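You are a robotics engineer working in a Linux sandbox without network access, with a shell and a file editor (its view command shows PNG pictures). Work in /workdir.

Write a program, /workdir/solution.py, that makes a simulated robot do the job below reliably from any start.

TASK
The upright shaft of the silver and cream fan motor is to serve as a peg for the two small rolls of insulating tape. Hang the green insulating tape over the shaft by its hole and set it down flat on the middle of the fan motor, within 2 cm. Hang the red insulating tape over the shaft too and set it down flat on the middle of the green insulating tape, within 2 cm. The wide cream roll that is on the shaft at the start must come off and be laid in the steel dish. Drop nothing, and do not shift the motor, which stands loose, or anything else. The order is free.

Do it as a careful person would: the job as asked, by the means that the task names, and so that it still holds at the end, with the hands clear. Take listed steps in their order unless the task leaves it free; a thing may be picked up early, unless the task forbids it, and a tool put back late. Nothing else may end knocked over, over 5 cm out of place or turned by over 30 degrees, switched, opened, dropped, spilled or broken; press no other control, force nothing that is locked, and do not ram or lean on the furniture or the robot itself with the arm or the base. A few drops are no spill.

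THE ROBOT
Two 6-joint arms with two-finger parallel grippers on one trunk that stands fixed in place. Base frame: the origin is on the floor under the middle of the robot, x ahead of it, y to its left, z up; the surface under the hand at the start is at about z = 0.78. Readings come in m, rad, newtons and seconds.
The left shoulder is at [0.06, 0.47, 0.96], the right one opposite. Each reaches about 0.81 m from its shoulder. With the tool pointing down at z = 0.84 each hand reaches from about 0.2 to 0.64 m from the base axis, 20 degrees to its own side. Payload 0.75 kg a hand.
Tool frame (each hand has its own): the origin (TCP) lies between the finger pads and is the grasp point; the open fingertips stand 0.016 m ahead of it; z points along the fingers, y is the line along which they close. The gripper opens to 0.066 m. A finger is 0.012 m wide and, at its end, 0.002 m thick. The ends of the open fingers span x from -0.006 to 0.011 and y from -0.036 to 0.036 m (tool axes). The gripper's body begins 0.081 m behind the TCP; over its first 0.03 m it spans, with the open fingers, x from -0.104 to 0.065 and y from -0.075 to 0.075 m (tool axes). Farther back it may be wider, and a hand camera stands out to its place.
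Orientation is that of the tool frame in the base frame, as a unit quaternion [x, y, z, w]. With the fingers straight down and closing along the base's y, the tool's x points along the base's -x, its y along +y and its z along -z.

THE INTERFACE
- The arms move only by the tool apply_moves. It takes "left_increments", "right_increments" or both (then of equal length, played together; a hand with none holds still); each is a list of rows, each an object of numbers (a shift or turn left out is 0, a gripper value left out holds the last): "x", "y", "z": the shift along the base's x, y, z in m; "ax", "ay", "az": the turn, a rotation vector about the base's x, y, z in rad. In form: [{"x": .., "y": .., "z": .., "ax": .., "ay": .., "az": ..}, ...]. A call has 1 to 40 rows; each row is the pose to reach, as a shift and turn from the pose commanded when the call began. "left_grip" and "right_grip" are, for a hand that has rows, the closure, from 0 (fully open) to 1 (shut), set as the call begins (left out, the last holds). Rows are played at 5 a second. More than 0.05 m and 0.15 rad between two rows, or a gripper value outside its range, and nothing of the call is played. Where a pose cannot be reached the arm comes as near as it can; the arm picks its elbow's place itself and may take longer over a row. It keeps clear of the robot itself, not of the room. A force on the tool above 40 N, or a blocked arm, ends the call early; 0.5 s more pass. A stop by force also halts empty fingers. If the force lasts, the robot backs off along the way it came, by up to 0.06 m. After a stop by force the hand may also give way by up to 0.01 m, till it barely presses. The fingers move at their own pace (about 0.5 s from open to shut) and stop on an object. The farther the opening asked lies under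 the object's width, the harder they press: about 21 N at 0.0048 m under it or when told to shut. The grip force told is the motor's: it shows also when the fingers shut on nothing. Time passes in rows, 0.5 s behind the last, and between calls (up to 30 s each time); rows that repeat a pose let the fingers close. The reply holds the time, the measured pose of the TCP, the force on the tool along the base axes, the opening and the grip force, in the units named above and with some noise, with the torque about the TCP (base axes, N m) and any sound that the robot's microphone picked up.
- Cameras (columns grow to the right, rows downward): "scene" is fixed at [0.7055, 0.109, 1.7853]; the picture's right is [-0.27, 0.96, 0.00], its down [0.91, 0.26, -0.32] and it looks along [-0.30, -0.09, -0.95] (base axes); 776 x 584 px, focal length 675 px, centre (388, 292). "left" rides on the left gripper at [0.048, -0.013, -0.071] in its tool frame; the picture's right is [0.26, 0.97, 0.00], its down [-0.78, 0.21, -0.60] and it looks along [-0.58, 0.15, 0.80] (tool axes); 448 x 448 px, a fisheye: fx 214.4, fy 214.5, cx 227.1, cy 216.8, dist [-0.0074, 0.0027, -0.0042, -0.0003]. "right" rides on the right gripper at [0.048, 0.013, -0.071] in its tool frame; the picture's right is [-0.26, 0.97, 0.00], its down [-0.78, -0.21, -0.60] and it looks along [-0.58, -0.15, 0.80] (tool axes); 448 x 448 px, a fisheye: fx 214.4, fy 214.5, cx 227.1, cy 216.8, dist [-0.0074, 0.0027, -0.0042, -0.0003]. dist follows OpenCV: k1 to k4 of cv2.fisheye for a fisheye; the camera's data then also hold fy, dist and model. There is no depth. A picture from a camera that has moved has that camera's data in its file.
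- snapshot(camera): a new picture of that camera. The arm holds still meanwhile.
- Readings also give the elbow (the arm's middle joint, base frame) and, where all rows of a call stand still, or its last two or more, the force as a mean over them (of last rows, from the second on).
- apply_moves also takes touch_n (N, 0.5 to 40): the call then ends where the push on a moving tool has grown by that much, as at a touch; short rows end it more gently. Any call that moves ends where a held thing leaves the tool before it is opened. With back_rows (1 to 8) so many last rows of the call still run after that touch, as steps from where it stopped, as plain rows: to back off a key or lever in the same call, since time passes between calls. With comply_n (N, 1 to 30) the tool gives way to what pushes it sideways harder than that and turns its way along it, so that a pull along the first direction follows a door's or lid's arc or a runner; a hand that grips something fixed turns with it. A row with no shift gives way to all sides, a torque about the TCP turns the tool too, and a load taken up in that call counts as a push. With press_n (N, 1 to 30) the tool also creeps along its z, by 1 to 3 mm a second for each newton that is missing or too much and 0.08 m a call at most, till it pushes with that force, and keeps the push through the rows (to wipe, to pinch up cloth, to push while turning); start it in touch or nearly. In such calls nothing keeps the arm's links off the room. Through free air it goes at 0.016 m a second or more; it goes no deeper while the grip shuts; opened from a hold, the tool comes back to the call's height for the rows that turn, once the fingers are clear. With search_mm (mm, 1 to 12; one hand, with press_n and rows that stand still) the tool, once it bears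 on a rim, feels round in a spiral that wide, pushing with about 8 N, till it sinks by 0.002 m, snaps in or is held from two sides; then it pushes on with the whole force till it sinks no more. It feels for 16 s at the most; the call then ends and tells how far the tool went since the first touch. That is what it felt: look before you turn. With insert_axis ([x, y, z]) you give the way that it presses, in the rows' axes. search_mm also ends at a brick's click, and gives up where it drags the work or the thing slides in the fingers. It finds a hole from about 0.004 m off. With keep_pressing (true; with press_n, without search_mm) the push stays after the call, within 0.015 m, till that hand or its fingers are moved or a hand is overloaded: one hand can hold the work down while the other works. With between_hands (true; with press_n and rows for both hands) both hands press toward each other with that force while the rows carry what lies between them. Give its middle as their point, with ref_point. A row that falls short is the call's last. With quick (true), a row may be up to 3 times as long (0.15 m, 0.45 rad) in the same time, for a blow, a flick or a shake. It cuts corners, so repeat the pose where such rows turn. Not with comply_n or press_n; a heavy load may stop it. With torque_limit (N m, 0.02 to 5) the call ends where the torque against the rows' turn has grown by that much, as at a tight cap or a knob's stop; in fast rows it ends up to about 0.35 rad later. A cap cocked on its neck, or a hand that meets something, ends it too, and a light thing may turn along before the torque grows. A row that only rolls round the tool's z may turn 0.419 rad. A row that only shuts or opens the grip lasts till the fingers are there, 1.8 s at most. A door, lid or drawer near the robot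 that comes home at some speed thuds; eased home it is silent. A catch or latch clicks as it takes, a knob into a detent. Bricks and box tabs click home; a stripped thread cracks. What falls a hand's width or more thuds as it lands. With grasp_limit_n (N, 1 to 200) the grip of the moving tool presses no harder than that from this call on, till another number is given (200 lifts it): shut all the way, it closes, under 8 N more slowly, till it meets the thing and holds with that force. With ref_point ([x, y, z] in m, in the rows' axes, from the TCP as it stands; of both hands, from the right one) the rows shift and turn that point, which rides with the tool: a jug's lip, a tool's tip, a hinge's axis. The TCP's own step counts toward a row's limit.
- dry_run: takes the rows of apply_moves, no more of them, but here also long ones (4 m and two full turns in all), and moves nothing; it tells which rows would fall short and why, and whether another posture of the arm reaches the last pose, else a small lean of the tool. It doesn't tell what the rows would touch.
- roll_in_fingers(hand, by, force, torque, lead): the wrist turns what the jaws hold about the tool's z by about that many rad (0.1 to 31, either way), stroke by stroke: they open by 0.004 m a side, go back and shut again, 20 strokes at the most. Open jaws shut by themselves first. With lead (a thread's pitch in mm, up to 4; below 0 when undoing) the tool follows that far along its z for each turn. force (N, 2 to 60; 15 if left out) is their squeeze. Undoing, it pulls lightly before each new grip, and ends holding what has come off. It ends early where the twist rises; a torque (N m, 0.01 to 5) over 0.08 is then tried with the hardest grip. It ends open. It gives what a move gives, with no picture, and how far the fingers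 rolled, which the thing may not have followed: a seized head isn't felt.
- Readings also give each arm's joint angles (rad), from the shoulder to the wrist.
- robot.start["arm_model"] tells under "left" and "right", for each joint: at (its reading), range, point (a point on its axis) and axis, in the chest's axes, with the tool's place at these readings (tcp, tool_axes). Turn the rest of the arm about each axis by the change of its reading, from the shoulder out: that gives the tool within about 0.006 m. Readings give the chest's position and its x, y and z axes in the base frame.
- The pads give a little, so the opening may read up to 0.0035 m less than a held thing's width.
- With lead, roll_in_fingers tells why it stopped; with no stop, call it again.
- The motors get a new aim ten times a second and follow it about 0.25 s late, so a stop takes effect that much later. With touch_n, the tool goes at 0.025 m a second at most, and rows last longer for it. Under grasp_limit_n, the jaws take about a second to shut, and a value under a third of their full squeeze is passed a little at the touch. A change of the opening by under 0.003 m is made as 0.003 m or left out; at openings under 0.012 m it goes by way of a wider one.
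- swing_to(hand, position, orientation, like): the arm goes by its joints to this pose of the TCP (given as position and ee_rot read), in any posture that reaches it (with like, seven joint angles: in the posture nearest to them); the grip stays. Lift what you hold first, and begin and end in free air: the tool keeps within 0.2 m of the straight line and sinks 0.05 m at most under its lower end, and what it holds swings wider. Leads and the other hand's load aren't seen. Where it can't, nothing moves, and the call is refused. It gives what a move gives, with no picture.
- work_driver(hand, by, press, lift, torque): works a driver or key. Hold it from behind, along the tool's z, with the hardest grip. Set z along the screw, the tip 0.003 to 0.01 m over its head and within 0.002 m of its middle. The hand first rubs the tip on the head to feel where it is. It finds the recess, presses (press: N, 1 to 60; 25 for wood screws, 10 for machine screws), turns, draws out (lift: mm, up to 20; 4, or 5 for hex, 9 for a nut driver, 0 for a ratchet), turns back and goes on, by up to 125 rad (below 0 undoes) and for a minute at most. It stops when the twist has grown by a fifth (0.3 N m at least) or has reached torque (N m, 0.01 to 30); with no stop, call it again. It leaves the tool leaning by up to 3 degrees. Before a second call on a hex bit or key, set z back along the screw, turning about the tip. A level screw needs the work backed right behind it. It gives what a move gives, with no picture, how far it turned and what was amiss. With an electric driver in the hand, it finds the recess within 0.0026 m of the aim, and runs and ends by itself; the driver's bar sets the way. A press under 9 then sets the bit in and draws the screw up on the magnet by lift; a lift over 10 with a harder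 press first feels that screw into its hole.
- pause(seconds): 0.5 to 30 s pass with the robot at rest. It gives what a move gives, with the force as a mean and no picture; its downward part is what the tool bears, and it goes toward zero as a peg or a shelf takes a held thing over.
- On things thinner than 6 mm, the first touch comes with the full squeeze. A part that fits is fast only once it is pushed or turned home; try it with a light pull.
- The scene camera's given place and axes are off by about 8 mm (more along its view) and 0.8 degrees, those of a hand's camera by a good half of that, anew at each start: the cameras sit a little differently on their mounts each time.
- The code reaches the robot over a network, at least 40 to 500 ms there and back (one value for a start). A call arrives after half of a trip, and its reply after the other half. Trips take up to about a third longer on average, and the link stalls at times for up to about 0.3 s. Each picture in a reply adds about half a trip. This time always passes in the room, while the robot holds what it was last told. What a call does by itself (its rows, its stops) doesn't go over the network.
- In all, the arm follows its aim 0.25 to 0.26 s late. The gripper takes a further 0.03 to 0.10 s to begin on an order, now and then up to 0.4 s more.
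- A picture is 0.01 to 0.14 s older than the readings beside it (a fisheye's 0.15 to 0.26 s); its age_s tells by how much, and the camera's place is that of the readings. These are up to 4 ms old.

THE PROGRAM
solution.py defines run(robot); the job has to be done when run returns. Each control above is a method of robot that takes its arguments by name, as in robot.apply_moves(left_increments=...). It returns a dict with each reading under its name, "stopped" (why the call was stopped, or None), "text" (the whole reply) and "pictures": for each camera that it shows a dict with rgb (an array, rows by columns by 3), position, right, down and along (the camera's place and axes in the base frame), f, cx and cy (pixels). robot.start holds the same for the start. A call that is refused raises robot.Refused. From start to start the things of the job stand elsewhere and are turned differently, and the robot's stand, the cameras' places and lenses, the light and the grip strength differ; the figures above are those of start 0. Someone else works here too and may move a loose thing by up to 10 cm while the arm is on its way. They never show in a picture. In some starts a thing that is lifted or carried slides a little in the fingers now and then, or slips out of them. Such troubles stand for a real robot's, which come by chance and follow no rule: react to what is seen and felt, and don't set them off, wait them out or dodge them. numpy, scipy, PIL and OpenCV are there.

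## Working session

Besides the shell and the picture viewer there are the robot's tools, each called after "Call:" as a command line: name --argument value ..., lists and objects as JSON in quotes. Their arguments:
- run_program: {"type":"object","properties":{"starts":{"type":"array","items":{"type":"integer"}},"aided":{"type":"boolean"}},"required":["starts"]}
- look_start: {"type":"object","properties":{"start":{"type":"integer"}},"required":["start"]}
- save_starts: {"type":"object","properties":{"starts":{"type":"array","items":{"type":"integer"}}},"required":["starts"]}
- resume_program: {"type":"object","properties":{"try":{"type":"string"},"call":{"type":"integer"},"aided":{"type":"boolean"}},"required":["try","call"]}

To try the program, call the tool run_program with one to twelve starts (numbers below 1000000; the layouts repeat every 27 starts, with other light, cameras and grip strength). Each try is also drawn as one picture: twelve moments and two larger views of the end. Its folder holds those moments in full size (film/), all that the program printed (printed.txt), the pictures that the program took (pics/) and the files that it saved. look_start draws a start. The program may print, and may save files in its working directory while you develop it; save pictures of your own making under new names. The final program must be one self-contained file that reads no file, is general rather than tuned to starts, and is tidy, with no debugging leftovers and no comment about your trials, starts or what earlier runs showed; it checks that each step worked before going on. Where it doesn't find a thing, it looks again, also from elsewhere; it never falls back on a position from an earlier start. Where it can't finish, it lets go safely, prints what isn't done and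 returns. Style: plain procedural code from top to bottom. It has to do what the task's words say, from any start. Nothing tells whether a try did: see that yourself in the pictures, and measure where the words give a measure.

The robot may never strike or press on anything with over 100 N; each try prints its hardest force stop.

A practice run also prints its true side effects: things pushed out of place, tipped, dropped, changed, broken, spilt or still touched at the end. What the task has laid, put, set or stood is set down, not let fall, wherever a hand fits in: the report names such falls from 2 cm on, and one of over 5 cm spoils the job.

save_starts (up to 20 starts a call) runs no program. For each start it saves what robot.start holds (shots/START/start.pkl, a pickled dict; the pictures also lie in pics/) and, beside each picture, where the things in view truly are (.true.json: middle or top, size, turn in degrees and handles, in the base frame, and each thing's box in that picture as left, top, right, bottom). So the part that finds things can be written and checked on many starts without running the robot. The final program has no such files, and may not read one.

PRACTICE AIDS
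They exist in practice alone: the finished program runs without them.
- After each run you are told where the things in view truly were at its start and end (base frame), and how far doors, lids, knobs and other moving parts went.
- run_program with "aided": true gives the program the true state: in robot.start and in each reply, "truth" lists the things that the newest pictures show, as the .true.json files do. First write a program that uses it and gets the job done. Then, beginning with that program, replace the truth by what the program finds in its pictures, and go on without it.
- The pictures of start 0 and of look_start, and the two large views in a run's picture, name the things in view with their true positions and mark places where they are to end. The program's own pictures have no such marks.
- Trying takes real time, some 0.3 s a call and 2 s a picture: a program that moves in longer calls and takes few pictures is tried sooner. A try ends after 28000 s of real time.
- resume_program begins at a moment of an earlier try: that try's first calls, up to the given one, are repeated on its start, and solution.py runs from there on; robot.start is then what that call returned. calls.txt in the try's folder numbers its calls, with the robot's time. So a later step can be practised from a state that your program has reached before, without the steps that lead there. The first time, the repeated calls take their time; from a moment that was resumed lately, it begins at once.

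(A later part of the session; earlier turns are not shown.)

Call:
run_program --starts '[1013,1014,1015,1016,1017,1018,1019,1020,1021,1022,1023,1024]'

```text
start 1013: the program ran to its end; ended at 180 s after 134 calls; force stops 0; side effects: none; picture: runs/028_start1013/film.png
truly, at the start (base frame, m): masking tape middle [0.4, 0.0, 0.864], turned -90.0 degrees; screw dish top [0.565, 0.276, 0.796], turned 93.0 degrees; insulating tape middle [0.328, -0.287, 0.789], turned -176.0 degrees; ceiling fan motor middle [0.4, 0.0, 0.821], turned -90.0 degrees; insulating tape middle [0.445, -0.18, 0.789], turned 30.0 degrees; fan motor shaft middle [0.4, 0.0, 0.911], turned to -0.0 degrees (shut 0.0, open 360.0); steel parts dish middle [0.565, 0.276, 0.803], turned 93.0 degrees
truly, at the end (base frame, m): masking tape middle [0.563, 0.274, 0.808], turned -61.0 degrees; screw dish top [0.565, 0.276, 0.796], turned 93.0 degrees; insulating tape middle [0.4, 0.001, 0.872], turned 133.0 degrees; ceiling fan motor middle [0.4, 0.0, 0.821], turned -90.0 degrees; insulating tape middle [0.4, 0.002, 0.891], turned 44.0 degrees; steel parts dish middle [0.565, 0.276, 0.803], turned 93.0 degrees; test socket switch middle [0.573, -0.773, 0.834], turned to -9.0 degrees (shut -9.0, open 9.0)
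truly, parts that move: fan motor shaft turns from 0 (shut) to 360 (open) degrees: -0 at the start, -0 to -0 on the way, -0 at the end; test socket switch turns from -9 (shut) to 9 (open) degrees: -9 at the start, -9 to -9 on the way, -9 at the end; steel terminal screw turns from 0 (shut) to 1080 (open) degrees: 0 at the start, 0 to 0 on the way, 0 at the end; brass terminal screw turns from 0 (shut) to 1080 (open) degrees: 360 at the start, 360 to 360 on the way, 360 at the end; bit case lid turns from 0 (shut) to 165 (open) degrees: -0 at the start, -0 to -0 on the way, -0 at the end; large fibre router front antenna turns from 4 (shut) to 95 (open) degrees: 4.4 at the start, 4.4 to 4.4 on the way, 4.4 at the end; pliers handle turns from 0 (shut) to 32 (open) degrees: 0 at the start, 0 to 0 on the way, 0 at the end
Done: the cream roll lies in the dish, the green tape on the motor and the red tape on the green one.

start 1014: the program ran to its end; ended at 202 s after 144 calls; force stops 0; side effects: none; picture: runs/028_start1014/film.png
truly, at the start (base frame, m): masking tape middle [0.5, 0.05, 0.864], turned -90.0 degrees; screw dish top [0.636, 0.229, 0.796], turned 89.0 degrees; insulating tape middle [0.382, -0.186, 0.789], turned 65.0 degrees; ceiling fan motor middle [0.5, 0.05, 0.821], turned -90.0 degrees; insulating tape middle [0.556, -0.123, 0.789], turned 83.0 degrees; fan motor shaft middle [0.5, 0.05, 0.911], turned to -0.0 degrees (shut 0.0, open 360.0); steel parts dish middle [0.636, 0.229, 0.803], turned 89.0 degrees
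truly, at the end (base frame, m): masking tape middle [0.635, 0.229, 0.808], turned -78.0 degrees; screw dish top [0.636, 0.229, 0.796], turned 89.0 degrees; insulating tape middle [0.499, 0.052, 0.872], turned 48.0 degrees; ceiling fan motor middle [0.5, 0.05, 0.821], turned -90.0 degrees; insulating tape middle [0.501, 0.051, 0.891], turned 97.0 degrees; test socket switch middle [0.673, -0.723, 0.834], turned to -9.0 degrees (shut -9.0, open 9.0)
truly, parts that move: fan motor shaft turns from 0 (shut) to 360 (open) degrees: -0 at the start, -0 to -0 on the way, 0 at the end; test socket switch turns from -9 (shut) to 9 (open) degrees: -9 at the start, -9 to -9 on the way, -9 at the end; steel terminal screw turns from 0 (shut) to 1080 (open) degrees: 0 at the start, 0 to 0 on the way, 0 at the end; brass terminal screw turns from 0 (shut) to 1080 (open) degrees: 360 at the start, 360 to 360 on the way, 360 at the end; skirt's neutral contact slides from 0 (shut) to 2 (open) mm: -0 at the start, -0 to -0 on the way, -0 at the end; bit case lid turns from 0 (shut) to 165 (open) degrees: -0 at the start, -0 to -0 on the way, -0 at the end; pliers handle turns from 0 (shut) to 32 (open) degrees: 0 at the start, 0 to 0 on the way, 0 at the end
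Done: the cream roll lies in the dish, the green tape on the motor and the red tape on the green one.

start 1015: the program ran to its end; ended at 234 s after 137 calls; force stops 0; side effects: none; picture: runs/028_start1015/film.png
truly, at the start (base frame, m): masking tape middle [0.5, 0.05, 0.864], turned -90.0 degrees; screw dish top [0.652, 0.285, 0.796], turned -139.0 degrees; insulating tape middle [0.373, -0.159, 0.789], turned 117.0 degrees; ceiling fan motor middle [0.5, 0.05, 0.821], turned -90.0 degrees; insulating tape middle [0.547, -0.127, 0.789], turned -136.0 degrees; fan motor shaft middle [0.5, 0.05, 0.911], turned to -0.0 degrees (shut 0.0, open 360.0)
truly, at the end (base frame, m): masking tape middle [0.651, 0.285, 0.808], turned -73.0 degrees; screw dish top [0.652, 0.286, 0.796], turned -139.0 degrees; insulating tape middle [0.502, 0.051, 0.872], turned 97.0 degrees; ceiling fan motor middle [0.5, 0.05, 0.821], turned -90.0 degrees; insulating tape middle [0.502, 0.05, 0.891], turned -120.0 degrees; test socket switch middle [0.673, -0.723, 0.834], turned to -9.0 degrees (shut -9.0, open 9.0)
truly, parts that move: fan motor shaft turns from 0 (shut) to 360 (open) degrees: -0 at the start, -0 to -0 on the way, -0 at the end; test socket switch turns from -9 (shut) to 9 (open) degrees: -9 at the start, -9 to -9 on the way, -9 at the end; bit case lid turns from 0 (shut) to 165 (open) degrees: -0 at the start, -0 to -0 on the way, -0 at the end; large fibre router front antenna turns from 4 (shut) to 95 (open) degrees: 4.4 at the start, 4.4 to 4.4 on the way, 4.4 at the end
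Done: the cream roll lies in the dish, the green tape on the motor and the red tape on the green one.

start 1016: the program ran to its end; ended at 265 s after 168 calls; force stops 0; side effects: none; picture: runs/028_start1016/film.png
truly, at the start (base frame, m): masking tape middle [0.45, 0.0, 0.864], turned -90.0 degrees; screw dish top [0.623, 0.325, 0.796], turned 68.0 degrees; insulating tape middle [0.388, -0.159, 0.789], turned 171.0 degrees; ceiling fan motor middle [0.45, 0.0, 0.821], turned -90.0 degrees; insulating tape middle [0.496, -0.14, 0.789], turned -153.0 degrees; fan motor shaft middle [0.45, 0.0, 0.911], turned to -0.0 degrees (shut 0.0, open 360.0); steel parts dish middle [0.623, 0.325, 0.803], turned 68.0 degrees
truly, at the end (base frame, m): masking tape middle [0.621, 0.324, 0.808], turned -61.0 degrees; screw dish top [0.623, 0.325, 0.796], turned 68.0 degrees; insulating tape middle [0.45, 0.002, 0.872], turned 129.0 degrees; ceiling fan motor middle [0.45, 0.0, 0.821], turned -90.0 degrees; insulating tape middle [0.451, 0.002, 0.891], turned -141.0 degrees; steel parts dish middle [0.623, 0.325, 0.803], turned 68.0 degrees; test socket switch middle [0.623, -0.773, 0.834], turned to -9.0 degrees (shut -9.0, open 9.0)
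truly, parts that move: fan motor shaft turns from 0 (shut) to 360 (open) degrees: -0 at the start, -0 to -0 on the way, -0 at the end; test socket switch turns from -9 (shut) to 9 (open) degrees: -9 at the start, -9 to -9 on the way, -9 at the end; steel terminal screw turns from 0 (shut) to 1080 (open) degrees: 0 at the start, 0 to 0 on the way, 0 at the end; bit case lid turns from 0 (shut) to 165 (open) degrees: -0 at the start, -0 to -0 on the way, -0 at the end; large fibre router front antenna turns from 4 (shut) to 95 (open) degrees: 4.4 at the start, 4.4 to 4.4 on the way, 4.4 at the end; pliers handle turns from 0 (shut) to 32 (open) degrees: 0 at the start, 0 to 0 on the way, 0 at the end
Starting the step afresh, because the green tape is no longer where it was.
Starting the step afresh, because the green tape has slid to the fingertips.
Done: the cream roll lies in the dish, the green tape on the motor and the red tape on the green one.

start 1017: the program ran to its end; ended at 256 s after 136 calls; force stops 0; side effects: none; picture: runs/028_start1017/film.png
truly, at the start (base frame, m): masking tape middle [0.45, 0.1, 0.864], turned -90.0 degrees; screw dish top [0.606, 0.334, 0.796], turned -46.0 degrees; insulating tape middle [0.385, -0.147, 0.789], turned 60.0 degrees; ceiling fan motor middle [0.45, 0.1, 0.821], turned -90.0 degrees; insulating tape middle [0.491, -0.079, 0.789], turned -162.0 degrees; fan motor shaft middle [0.45, 0.1, 0.911], turned to -0.0 degrees (shut 0.0, open 360.0)
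truly, at the end (base frame, m): masking tape middle [0.605, 0.331, 0.808], turned -69.0 degrees; screw dish top [0.606, 0.334, 0.796], turned -46.0 degrees; insulating tape middle [0.453, 0.101, 0.872], turned 48.0 degrees; ceiling fan motor middle [0.45, 0.1, 0.821], turned -90.0 degrees; insulating tape middle [0.45, 0.099, 0.891], turned -147.0 degrees; test socket switch middle [0.623, -0.673, 0.834], turned to -9.0 degrees (shut -9.0, open 9.0); steel parts dish middle [0.606, 0.334, 0.803], turned -46.0 degrees; router supply switch middle [0.623, -0.735, 0.834], turned to -9.0 degrees (shut -9.0, open 9.0); test lamp switch middle [0.623, -0.797, 0.834], turned to -9.0 degrees (shut -9.0, open 9.0)
truly, parts that move: fan motor shaft turns from 0 (shut) to 360 (open) degrees: -0 at the start, -0 to -0 on the way, 0 at the end; test socket switch turns from -9 (shut) to 9 (open) degrees: -9 at the start, -9 to -9 on the way, -9 at the end; router supply switch turns from -9 (shut) to 9 (open) degrees: -9 at the start, -9 to -9 on the way, -9 at the end; steel terminal screw turns from 0 (shut) to 1080 (open) degrees: 0 at the start, 0 to 0 on the way, 0 at the end; brass terminal screw turns from 0 (shut) to 1080 (open) degrees: 360 at the start, 360 to 360 on the way, 360 at the end; bit case lid turns from 0 (shut) to 165 (open) degrees: -0 at the start, -0 to -0 on the way, -0 at the end; large fibre router front antenna turns from 4 (shut) to 95 (open) degrees: 4.4 at the start, 4.4 to 4.4 on the way, 4.4 at the end; test lamp switch turns from -9 (shut) to 9 (open) degrees: -9 at the start, -9 to -9 on the way, -9 at the end
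Done: the cream roll lies in the dish, the green tape on the motor and the red tape on the green one.

start 1018: the program ran to its end; ended at 280 s after 186 calls; force stops 0; side effects: none; picture: runs/028_start1018/film.png
truly, at the start (base frame, m): masking tape middle [0.45, 0.0, 0.864], turned -90.0 degrees; screw dish top [0.641, 0.232, 0.796], turned -171.0 degrees; insulating tape middle [0.395, -0.232, 0.789], turned 62.0 degrees; ceiling fan motor middle [0.45, 0.0, 0.821], turned -90.0 degrees; insulating tape middle [0.489, -0.147, 0.789], turned -72.0 degrees; fan motor shaft middle [0.45, 0.0, 0.911], turned to -0.0 degrees (shut 0.0, open 360.0); steel parts dish middle [0.641, 0.232, 0.803], turned -171.0 degrees
truly, at the end (base frame, m): masking tape middle [0.64, 0.231, 0.808], turned -91.0 degrees; screw dish top [0.641, 0.232, 0.796], turned -171.0 degrees; insulating tape middle [0.452, 0.0, 0.872], turned 77.0 degrees; ceiling fan motor middle [0.45, 0.0, 0.821], turned -90.0 degrees; insulating tape middle [0.452, 0.001, 0.891], turned -54.0 degrees; test socket switch middle [0.623, -0.773, 0.834], turned to -9.0 degrees (shut -9.0, open 9.0)
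truly, parts that move: fan motor shaft turns from 0 (shut) to 360 (open) degrees: -0 at the start, -0 to -0 on the way, 0 at the end; test socket switch turns from -9 (shut) to 9 (open) degrees: -9 at the start, -9 to -9 on the way, -9 at the end; steel terminal screw turns from 0 (shut) to 1080 (open) degrees: 0 at the start, 0 to 0 on the way, 0 at the end; brass terminal screw turns from 0 (shut) to 1080 (open) degrees: 360 at the start, 360 to 360 on the way, 360 at the end; bit case lid turns from 0 (shut) to 165 (open) degrees: -0 at the start, -0 to -0 on the way, -0 at the end
Starting the step afresh, because the arm was stopped in row 4 (left hand): the held thing left the tool; the commanded pose is now the measured one.
Starting the step afresh, because the arm was stopped in row 4 (left hand): the held thing left the tool; the commanded pose is now the measured one.
Done: the cream roll lies in the dish, the green tape on the motor and the red tape on the green one.

start 1019: the program ran to its end; ended at 216 s after 165 calls; force stops 0; side effects: none; picture: runs/028_start1019/film.png
truly, at the start (base frame, m): masking tape middle [0.5, 0.1, 0.864], turned -90.0 degrees; screw dish top [0.64, 0.37, 0.796], turned -173.0 degrees; insulating tape middle [0.445, -0.117, 0.789], turned -81.0 degrees; ceiling fan motor middle [0.5, 0.1, 0.821], turned -90.0 degrees; insulating tape middle [0.535, -0.061, 0.789], turned 10.0 degrees; fan motor shaft middle [0.5, 0.1, 0.911], turned to -0.0 degrees (shut 0.0, open 360.0); steel parts dish middle [0.64, 0.37, 0.803], turned -173.0 degrees
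truly, at the end (base frame, m): masking tape middle [0.639, 0.37, 0.808], turned -69.0 degrees; screw dish top [0.64, 0.37, 0.796], turned -173.0 degrees; insulating tape middle [0.501, 0.102, 0.872], turned -75.0 degrees; ceiling fan motor middle [0.5, 0.1, 0.821], turned -90.0 degrees; insulating tape middle [0.501, 0.101, 0.891], turned 18.0 degrees; steel parts dish middle [0.64, 0.37, 0.803], turned -173.0 degrees; test socket switch middle [0.673, -0.673, 0.834], turned to -9.0 degrees (shut -9.0, open 9.0)
truly, parts that move: fan motor shaft turns from 0 (shut) to 360 (open) degrees: -0 at the start, -0 to -0 on the way, 0 at the end; test socket switch turns from -9 (shut) to 9 (open) degrees: -9 at the start, -9 to -9 on the way, -9 at the end; steel terminal screw turns from 0 (shut) to 1080 (open) degrees: 0 at the start, 0 to 0 on the way, 0 at the end; brass terminal screw turns from 0 (shut) to 1080 (open) degrees: 360 at the start, 360 to 360 on the way, 360 at the end; bit case lid turns from 0 (shut) to 165 (open) degrees: -0 at the start, -0 to -0 on the way, -0 at the end; pliers handle turns from 0 (shut) to 32 (open) degrees: 0 at the start, 0 to 0 on the way, 0 at the end
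Starting the step afresh, because the arm was stopped in row 4 (right hand): the held thing left the tool; the commanded pose is now the measured one.
Done: the cream roll lies in the dish, the green tape on the motor and the red tape on the green one.

start 1020: the program ran to its end; ended at 203 s after 151 calls; force stops 0; side effects: none; picture: runs/028_start1020/film.png
truly, at the start (base frame, m): masking tape middle [0.45, 0.1, 0.864], turned -90.0 degrees; screw dish top [0.588, 0.4, 0.796], turned 97.0 degrees; insulating tape middle [0.383, -0.186, 0.789], turned 85.0 degrees; ceiling fan motor middle [0.45, 0.1, 0.821], turned -90.0 degrees; insulating tape middle [0.488, -0.051, 0.789], turned -178.0 degrees; fan motor shaft middle [0.45, 0.1, 0.911], turned to -0.0 degrees (shut 0.0, open 360.0)
truly, at the end (base frame, m): masking tape middle [0.586, 0.4, 0.808], turned -62.0 degrees; screw dish top [0.588, 0.4, 0.796], turned 96.0 degrees; insulating tape middle [0.451, 0.1, 0.872], turned 71.0 degrees; ceiling fan motor middle [0.45, 0.1, 0.821], turned -90.0 degrees; insulating tape middle [0.45, 0.102, 0.891], turned -168.0 degrees; steel parts dish middle [0.588, 0.4, 0.803], turned 96.0 degrees; test socket switch middle [0.623, -0.673, 0.834], turned to -9.0 degrees (shut -9.0, open 9.0); router supply switch middle [0.623, -0.735, 0.834], turned to -9.0 degrees (shut -9.0, open 9.0); fan motor shaft middle [0.45, 0.1, 0.911], turned to 0.0 degrees (shut 0.0, open 360.0)
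truly, parts that move: fan motor shaft turns from 0 (shut) to 360 (open) degrees: -0 at the start, -0 to -0 on the way, 0 at the end; test socket switch turns from -9 (shut) to 9 (open) degrees: -9 at the start, -9 to -9 on the way, -9 at the end; router supply switch turns from -9 (shut) to 9 (open) degrees: -9 at the start, -9 to -9 on the way, -9 at the end; steel terminal screw turns from 0 (shut) to 1080 (open) degrees: 0 at the start, 0 to 0 on the way, 0 at the end; brass terminal screw turns from 0 (shut) to 1080 (open) degrees: 360 at the start, 360 to 360 on the way, 360 at the end; bit case lid turns from 0 (shut) to 165 (open) degrees: -0 at the start, -0 to -0 on the way, -0 at the end; large fibre router front antenna turns from 4 (shut) to 95 (open) degrees: 4.4 at the start, 4.4 to 4.4 on the way, 4.4 at the end; pliers handle turns from 0 (shut) to 32 (open) degrees: 0 at the start, 0 to 0 on the way, 0 at the end
Done: the cream roll lies in the dish, the green tape on the motor and the red tape on the green one.

start 1021: the program ran to its end; ended at 183 s after 133 calls; force stops 0; side effects: none; picture: runs/028_start1021/film.png
truly, at the start (base frame, m): masking tape middle [0.45, 0.1, 0.864], turned -90.0 degrees; screw dish top [0.601, 0.406, 0.796], turned -50.0 degrees; insulating tape middle [0.362, -0.125, 0.789], turned 27.0 degrees; ceiling fan motor middle [0.45, 0.1, 0.821], turned -90.0 degrees; insulating tape middle [0.472, -0.103, 0.789], turned 97.0 degrees; fan motor shaft middle [0.45, 0.1, 0.911], turned to -0.0 degrees (shut 0.0, open 360.0); steel parts dish middle [0.601, 0.406, 0.803], turned -50.0 degrees
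truly, at the end (base frame, m): masking tape middle [0.601, 0.403, 0.808], turned -59.0 degrees; screw dish top [0.601, 0.406, 0.796], turned -50.0 degrees; insulating tape middle [0.451, 0.102, 0.872], turned 9.0 degrees; ceiling fan motor middle [0.45, 0.1, 0.821], turned -90.0 degrees; insulating tape middle [0.452, 0.102, 0.891], turned 107.0 degrees; steel parts dish middle [0.601, 0.406, 0.803], turned -50.0 degrees; test socket switch middle [0.623, -0.673, 0.834], turned to -9.0 degrees (shut -9.0, open 9.0); router supply switch middle [0.623, -0.735, 0.834], turned to -9.0 degrees (shut -9.0, open 9.0)
truly, parts that move: fan motor shaft turns from 0 (shut) to 360 (open) degrees: -0 at the start, -0 to -0 on the way, 0 at the end; test socket switch turns from -9 (shut) to 9 (open) degrees: -9 at the start, -9 to -9 on the way, -9 at the end; router supply switch turns from -9 (shut) to 9 (open) degrees: -9 at the start, -9 to -9 on the way, -9 at the end; steel terminal screw turns from 0 (shut) to 1080 (open) degrees: 0 at the start, 0 to 0 on the way, 0 at the end; brass terminal screw turns from 0 (shut) to 1080 (open) degrees: 360 at the start, 360 to 360 on the way, 360 at the end; bit case lid turns from 0 (shut) to 165 (open) degrees: -0 at the start, -0 to -0 on the way, -0 at the end; large fibre router front antenna turns from 4 (shut) to 95 (open) degrees: 4.4 at the start, 4.4 to 4.4 on the way, 4.4 at the end; pliers handle turns from 0 (shut) to 32 (open) degrees: 0 at the start, 0 to 0 on the way, 0 at the end
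Done: the cream roll lies in the dish, the green tape on the motor and the red tape on the green one.

start 1022: the program ran to its end; ended at 185 s after 145 calls; force stops 0; side effects: none; picture: runs/028_start1022/film.png
truly, at the start (base frame, m): masking tape middle [0.5, 0.0, 0.864], turned -90.0 degrees; screw dish top [0.66, 0.226, 0.796], turned -145.0 degrees; insulating tape middle [0.399, -0.232, 0.789], turned -120.0 degrees; ceiling fan motor middle [0.5, 0.0, 0.821], turned -90.0 degrees; insulating tape middle [0.529, -0.206, 0.789], turned 117.0 degrees; fan motor shaft middle [0.5, 0.0, 0.911], turned to -0.0 degrees (shut 0.0, open 360.0)
truly, at the end (base frame, m): masking tape middle [0.659, 0.225, 0.808], turned -76.0 degrees; screw dish top [0.66, 0.226, 0.796], turned -145.0 degrees; insulating tape middle [0.5, 0.002, 0.872], turned -110.0 degrees; ceiling fan motor middle [0.5, 0.0, 0.821], turned -90.0 degrees; insulating tape middle [0.502, 0.0, 0.891], turned 135.0 degrees
truly, parts that move: fan motor shaft turns from 0 (shut) to 360 (open) degrees: -0 at the start, -0 to -0 on the way, 0 at the end; steel terminal screw turns from 0 (shut) to 1080 (open) degrees: 0 at the start, 0 to 0 on the way, 0 at the end; brass terminal screw turns from 0 (shut) to 1080 (open) degrees: 360 at the start, 360 to 360 on the way, 360 at the end; bit case lid turns from 0 (shut) to 165 (open) degrees: -0 at the start, -0 to -0 on the way, -0 at the end; large fibre router front antenna turns from 4 (shut) to 95 (open) degrees: 4.4 at the start, 4.4 to 4.4 on the way, 4.4 at the end; skirt's live contact slides from 0 (shut) to 2 (open) mm: -0 at the start, -0 to -0 on the way, -0 at the end; pliers handle turns from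 0 (shut) to 32 (open) degrees: 0 at the start, 0 to 0 on the way, 0 at the end
Done: the cream roll lies in the dish, the green tape on the motor and the red tape on the green one.

start 1023: the program ran to its end; ended at 200 s after 146 calls; force stops 0; side effects: none; picture: runs/028_start1023/film.png
truly, at the start (base frame, m): masking tape middle [0.4, 0.05, 0.864], turned -90.0 degrees; screw dish top [0.55, 0.358, 0.796], turned 72.0 degrees; insulating tape middle [0.377, -0.273, 0.789], turned -44.0 degrees; ceiling fan motor middle [0.4, 0.05, 0.821], turned -90.0 degrees; insulating tape middle [0.423, -0.163, 0.789], turned -45.0 degrees; fan motor shaft middle [0.4, 0.05, 0.911], turned to -0.0 degrees (shut 0.0, open 360.0); steel parts dish middle [0.55, 0.358, 0.803], turned 72.0 degrees; black rag middle [0.726, -0.225, 0.799], its own corners [[0.712, -0.06, 0.785], [0.636, -0.375, 0.785], [0.756, -0.374, 0.785], [0.829, -0.082, 0.809]], 56% lying open
truly, at the end (base frame, m): masking tape middle [0.548, 0.357, 0.808], turned -60.0 degrees; screw dish top [0.55, 0.358, 0.796], turned 72.0 degrees; insulating tape middle [0.401, 0.05, 0.872], turned -19.0 degrees; ceiling fan motor middle [0.4, 0.05, 0.821], turned -90.0 degrees; insulating tape middle [0.4, 0.051, 0.891], turned -28.0 degrees; steel parts dish middle [0.55, 0.358, 0.803], turned 72.0 degrees; test socket switch middle [0.573, -0.723, 0.834], turned to -9.0 degrees (shut -9.0, open 9.0); router supply switch middle [0.573, -0.785, 0.834], turned to -9.0 degrees (shut -9.0, open 9.0)
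truly, parts that move: fan motor shaft turns from 0 (shut) to 360 (open) degrees: -0 at the start, -0 to -0 on the way, 0 at the end; test socket switch turns from -9 (shut) to 9 (open) degrees: -9 at the start, -9 to -9 on the way, -9 at the end; router supply switch turns from -9 (shut) to 9 (open) degrees: -9 at the start, -9 to -9 on the way, -9 at the end; steel terminal screw turns from 0 (shut) to 1080 (open) degrees: 0 at the start, 0 to 0 on the way, 0 at the end; brass terminal screw turns from 0 (shut) to 1080 (open) degrees: 360 at the start, 360 to 360 on the way, 360 at the end; bit case lid turns from 0 (shut) to 165 (open) degrees: -0 at the start, -0 to -0 on the way, -0 at the end; large fibre router front antenna turns from 4 (shut) to 95 (open) degrees: 4.4 at the start, 4.4 to 4.4 on the way, 4.4 at the end
Done: the cream roll lies in the dish, the green tape on the motor and the red tape on the green one.

start 1024: the program ran to its end; ended at 260 s after 149 calls; force stops 0; side effects: none; picture: runs/028_start1024/film.png
truly, at the start (base frame, m): masking tape middle [0.5, 0.1, 0.864], turned -90.0 degrees; screw dish top [0.668, 0.324, 0.796], turned -22.0 degrees; insulating tape middle [0.441, -0.127, 0.789], turned -39.0 degrees; ceiling fan motor middle [0.5, 0.1, 0.821], turned -90.0 degrees; insulating tape middle [0.542, -0.047, 0.789], turned -80.0 degrees; fan motor shaft middle [0.5, 0.1, 0.911], turned to -0.0 degrees (shut 0.0, open 360.0); steel parts dish middle [0.668, 0.324, 0.803], turned -22.0 degrees
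truly, at the end (base frame, m): masking tape middle [0.668, 0.32, 0.808], turned -75.0 degrees; screw dish top [0.668, 0.324, 0.796], turned -22.0 degrees; insulating tape middle [0.499, 0.102, 0.872], turned -25.0 degrees; ceiling fan motor middle [0.5, 0.1, 0.821], turned -90.0 degrees; insulating tape middle [0.499, 0.101, 0.891], turned -69.0 degrees; test socket switch middle [0.673, -0.673, 0.834], turned to -9.0 degrees (shut -9.0, open 9.0); steel parts dish middle [0.668, 0.324, 0.803], turned -22.0 degrees; router supply switch middle [0.673, -0.735, 0.834], turned to -9.0 degrees (shut -9.0, open 9.0)
truly, parts that move: fan motor shaft turns from 0 (shut) to 360 (open) degrees: -0 at the start, -0 to -0 on the way, 0 at the end; test socket switch turns from -9 (shut) to 9 (open) degrees: -9 at the start, -9 to -9 on the way, -9 at the end; router supply switch turns from -9 (shut) to 9 (open) degrees: -9 at the start, -9 to -9 on the way, -9 at the end; steel terminal screw turns from 0 (shut) to 1080 (open) degrees: 0 at the start, 0 to 0 on the way, 0 at the end; brass terminal screw turns from 0 (shut) to 1080 (open) degrees: 360 at the start, 360 to 360 on the way, 360 at the end; bit case lid turns from 0 (shut) to 165 (open) degrees: -0 at the start, -0 to -0 on the way, -0 at the end; large fibre router front antenna turns from 4 (shut) to 95 (open) degrees: 4.4 at the start, 4.4 to 4.4 on the way, 4.4 at the end; pliers handle turns from 0 (shut) to 32 (open) degrees: 0 at the start, 0 to 0 on the way, 0 at the end
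Done: the cream roll lies in the dish, the green tape on the motor and the red tape on the green one.
```

```bash
cd /workdir && cmp solution.py /tmp/final_v2.py && echo same && wc -l solution.py && ls runs | tail -30 && ls runs/028_start1018 && cat runs/028_start1018/printed.txt
```

```text
same
1054 solution.py
025_start88
025_start89
025_start90
025_start91
025_start92
026_start1001
026_start1002
026_start1003
026_start1004
026_start1005
026_start1006
026_start1007
026_start1008
026_start1009
026_start1010
026_start1011
026_start1012
027_start1005
028_start1013
028_start1014
028_start1015
028_start1016
028_start1017
028_start1018
028_start1019
028_start1020
028_start1021
028_start1022
028_start1023
028_start1024
calls.txt
film
film.png
pics
printed.txt
solution.py
Starting the step afresh, because the arm was stopped in row 4 (left hand): the held thing left the tool; the commanded pose is now the measured one.
Starting the step afresh, because the arm was stopped in row 4 (left hand): the held thing left the tool; the commanded pose is now the measured one.
Done: the cream roll lies in the dish, the green tape on the motor and the red tape on the green one.
```

```bash
cd /workdir && for d in runs/028_*; do echo "== $d"; cat $d/printed.txt; done
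```

```text
== runs/028_start1013
Done: the cream roll lies in the dish, the green tape on the motor and the red tape on the green one.
== runs/028_start1014
Done: the cream roll lies in the dish, the green tape on the motor and the red tape on the green one.
== runs/028_start1015
Done: the cream roll lies in the dish, the green tape on the motor and the red tape on the green one.
== runs/028_start1016
Starting the step afresh, because the green tape is no longer where it was.
Starting the step afresh, because the green tape has slid to the fingertips.
Done: the cream roll lies in the dish, the green tape on the motor and the red tape on the green one.
== runs/028_start1017
Done: the cream roll lies in the dish, the green tape on the motor and the red tape on the green one.
== runs/028_start1018
Starting the step afresh, because the arm was stopped in row 4 (left hand): the held thing left the tool; the commanded pose is now the measured one.
Starting the step afresh, because the arm was stopped in row 4 (left hand): the held thing left the tool; the commanded pose is now the measured one.
Done: the cream roll lies in the dish, the green tape on the motor and the red tape on the green one.
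== runs/028_start1019
Starting the step afresh, because the arm was stopped in row 4 (right hand): the held thing left the tool; the commanded pose is now the measured one.
Done: the cream roll lies in the dish, the green tape on the motor and the red tape on the green one.
== runs/028_start1020
Done: the cream roll lies in the dish, the green tape on the motor and the red tape on the green one.
== runs/028_start1021
Done: the cream roll lies in the dish, the green tape on the motor and the red tape on the green one.
== runs/028_start1022
Done: the cream roll lies in the dish, the green tape on the motor and the red tape on the green one.
== runs/028_start1023
Done: the cream roll lies in the dish, the green tape on the motor and the red tape on the green one.
== runs/028_start1024
Done: the cream roll lies in the dish, the green tape on the motor and the red tape on the green one.
```

View /workdir/runs/028_start1018/film.png

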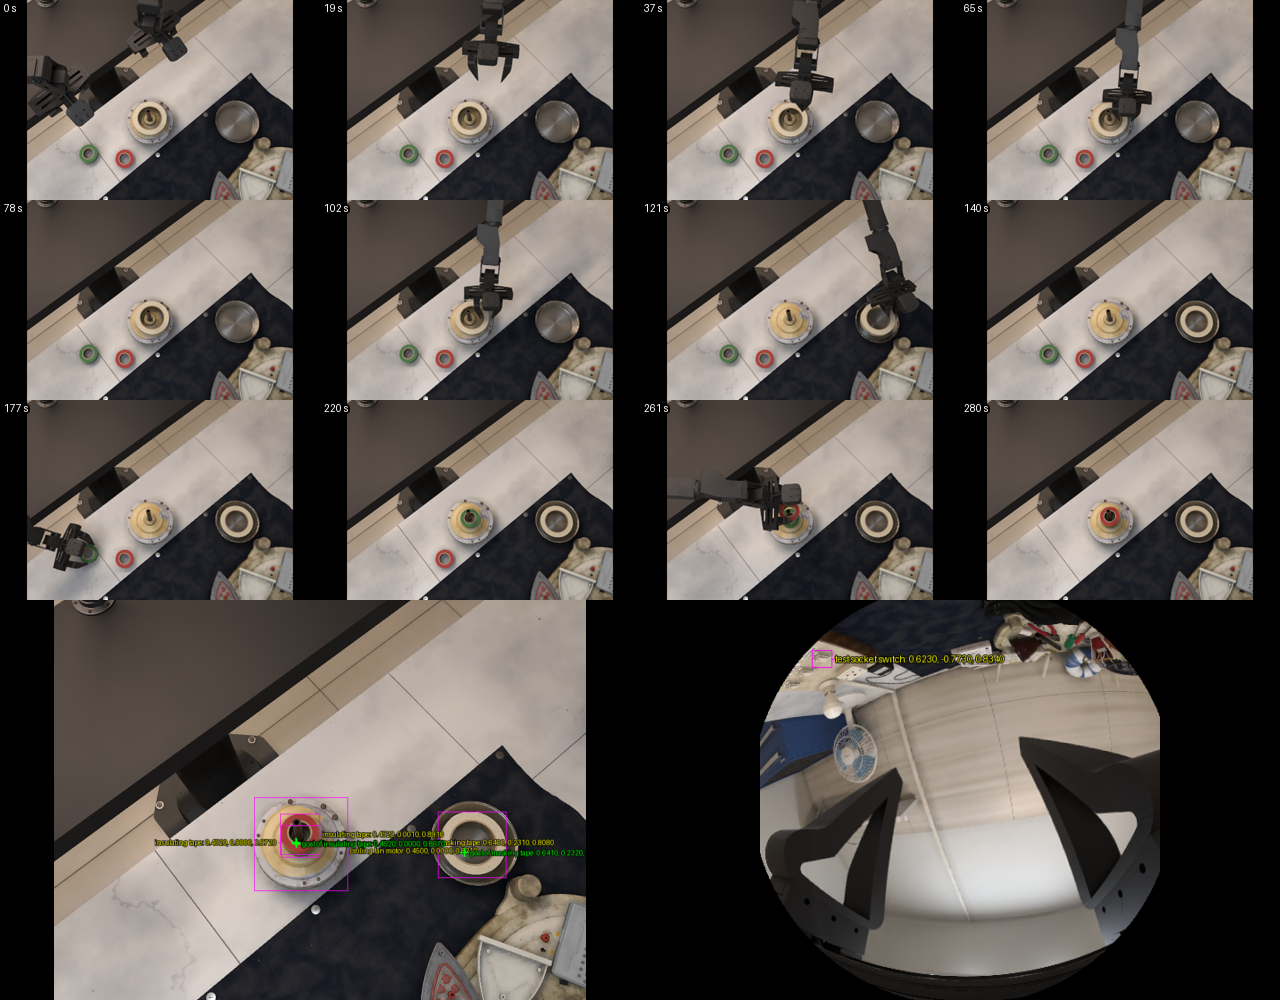

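View /workdir/runs/028_start1019/film.png

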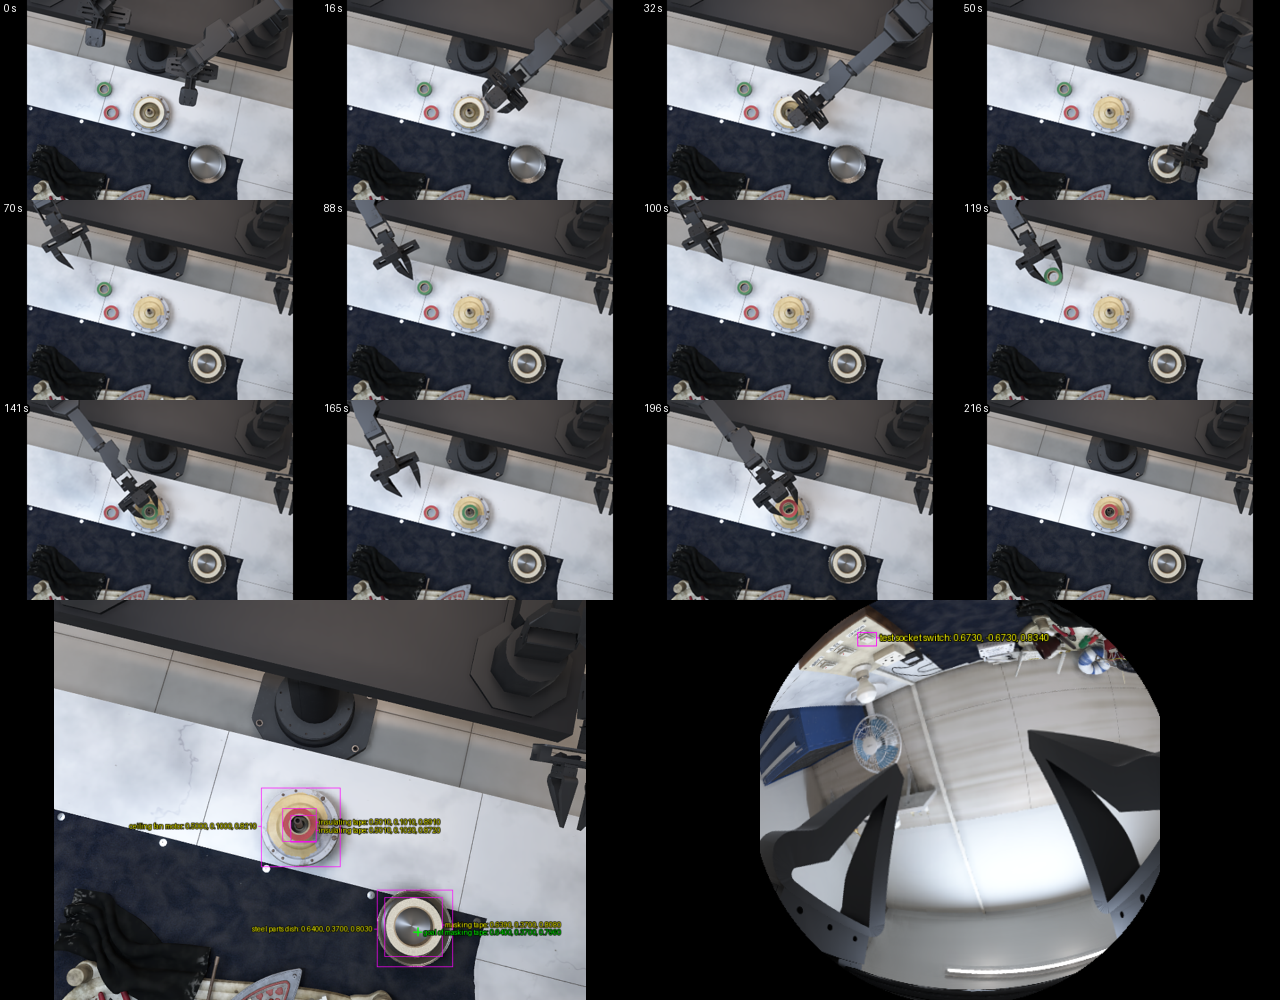

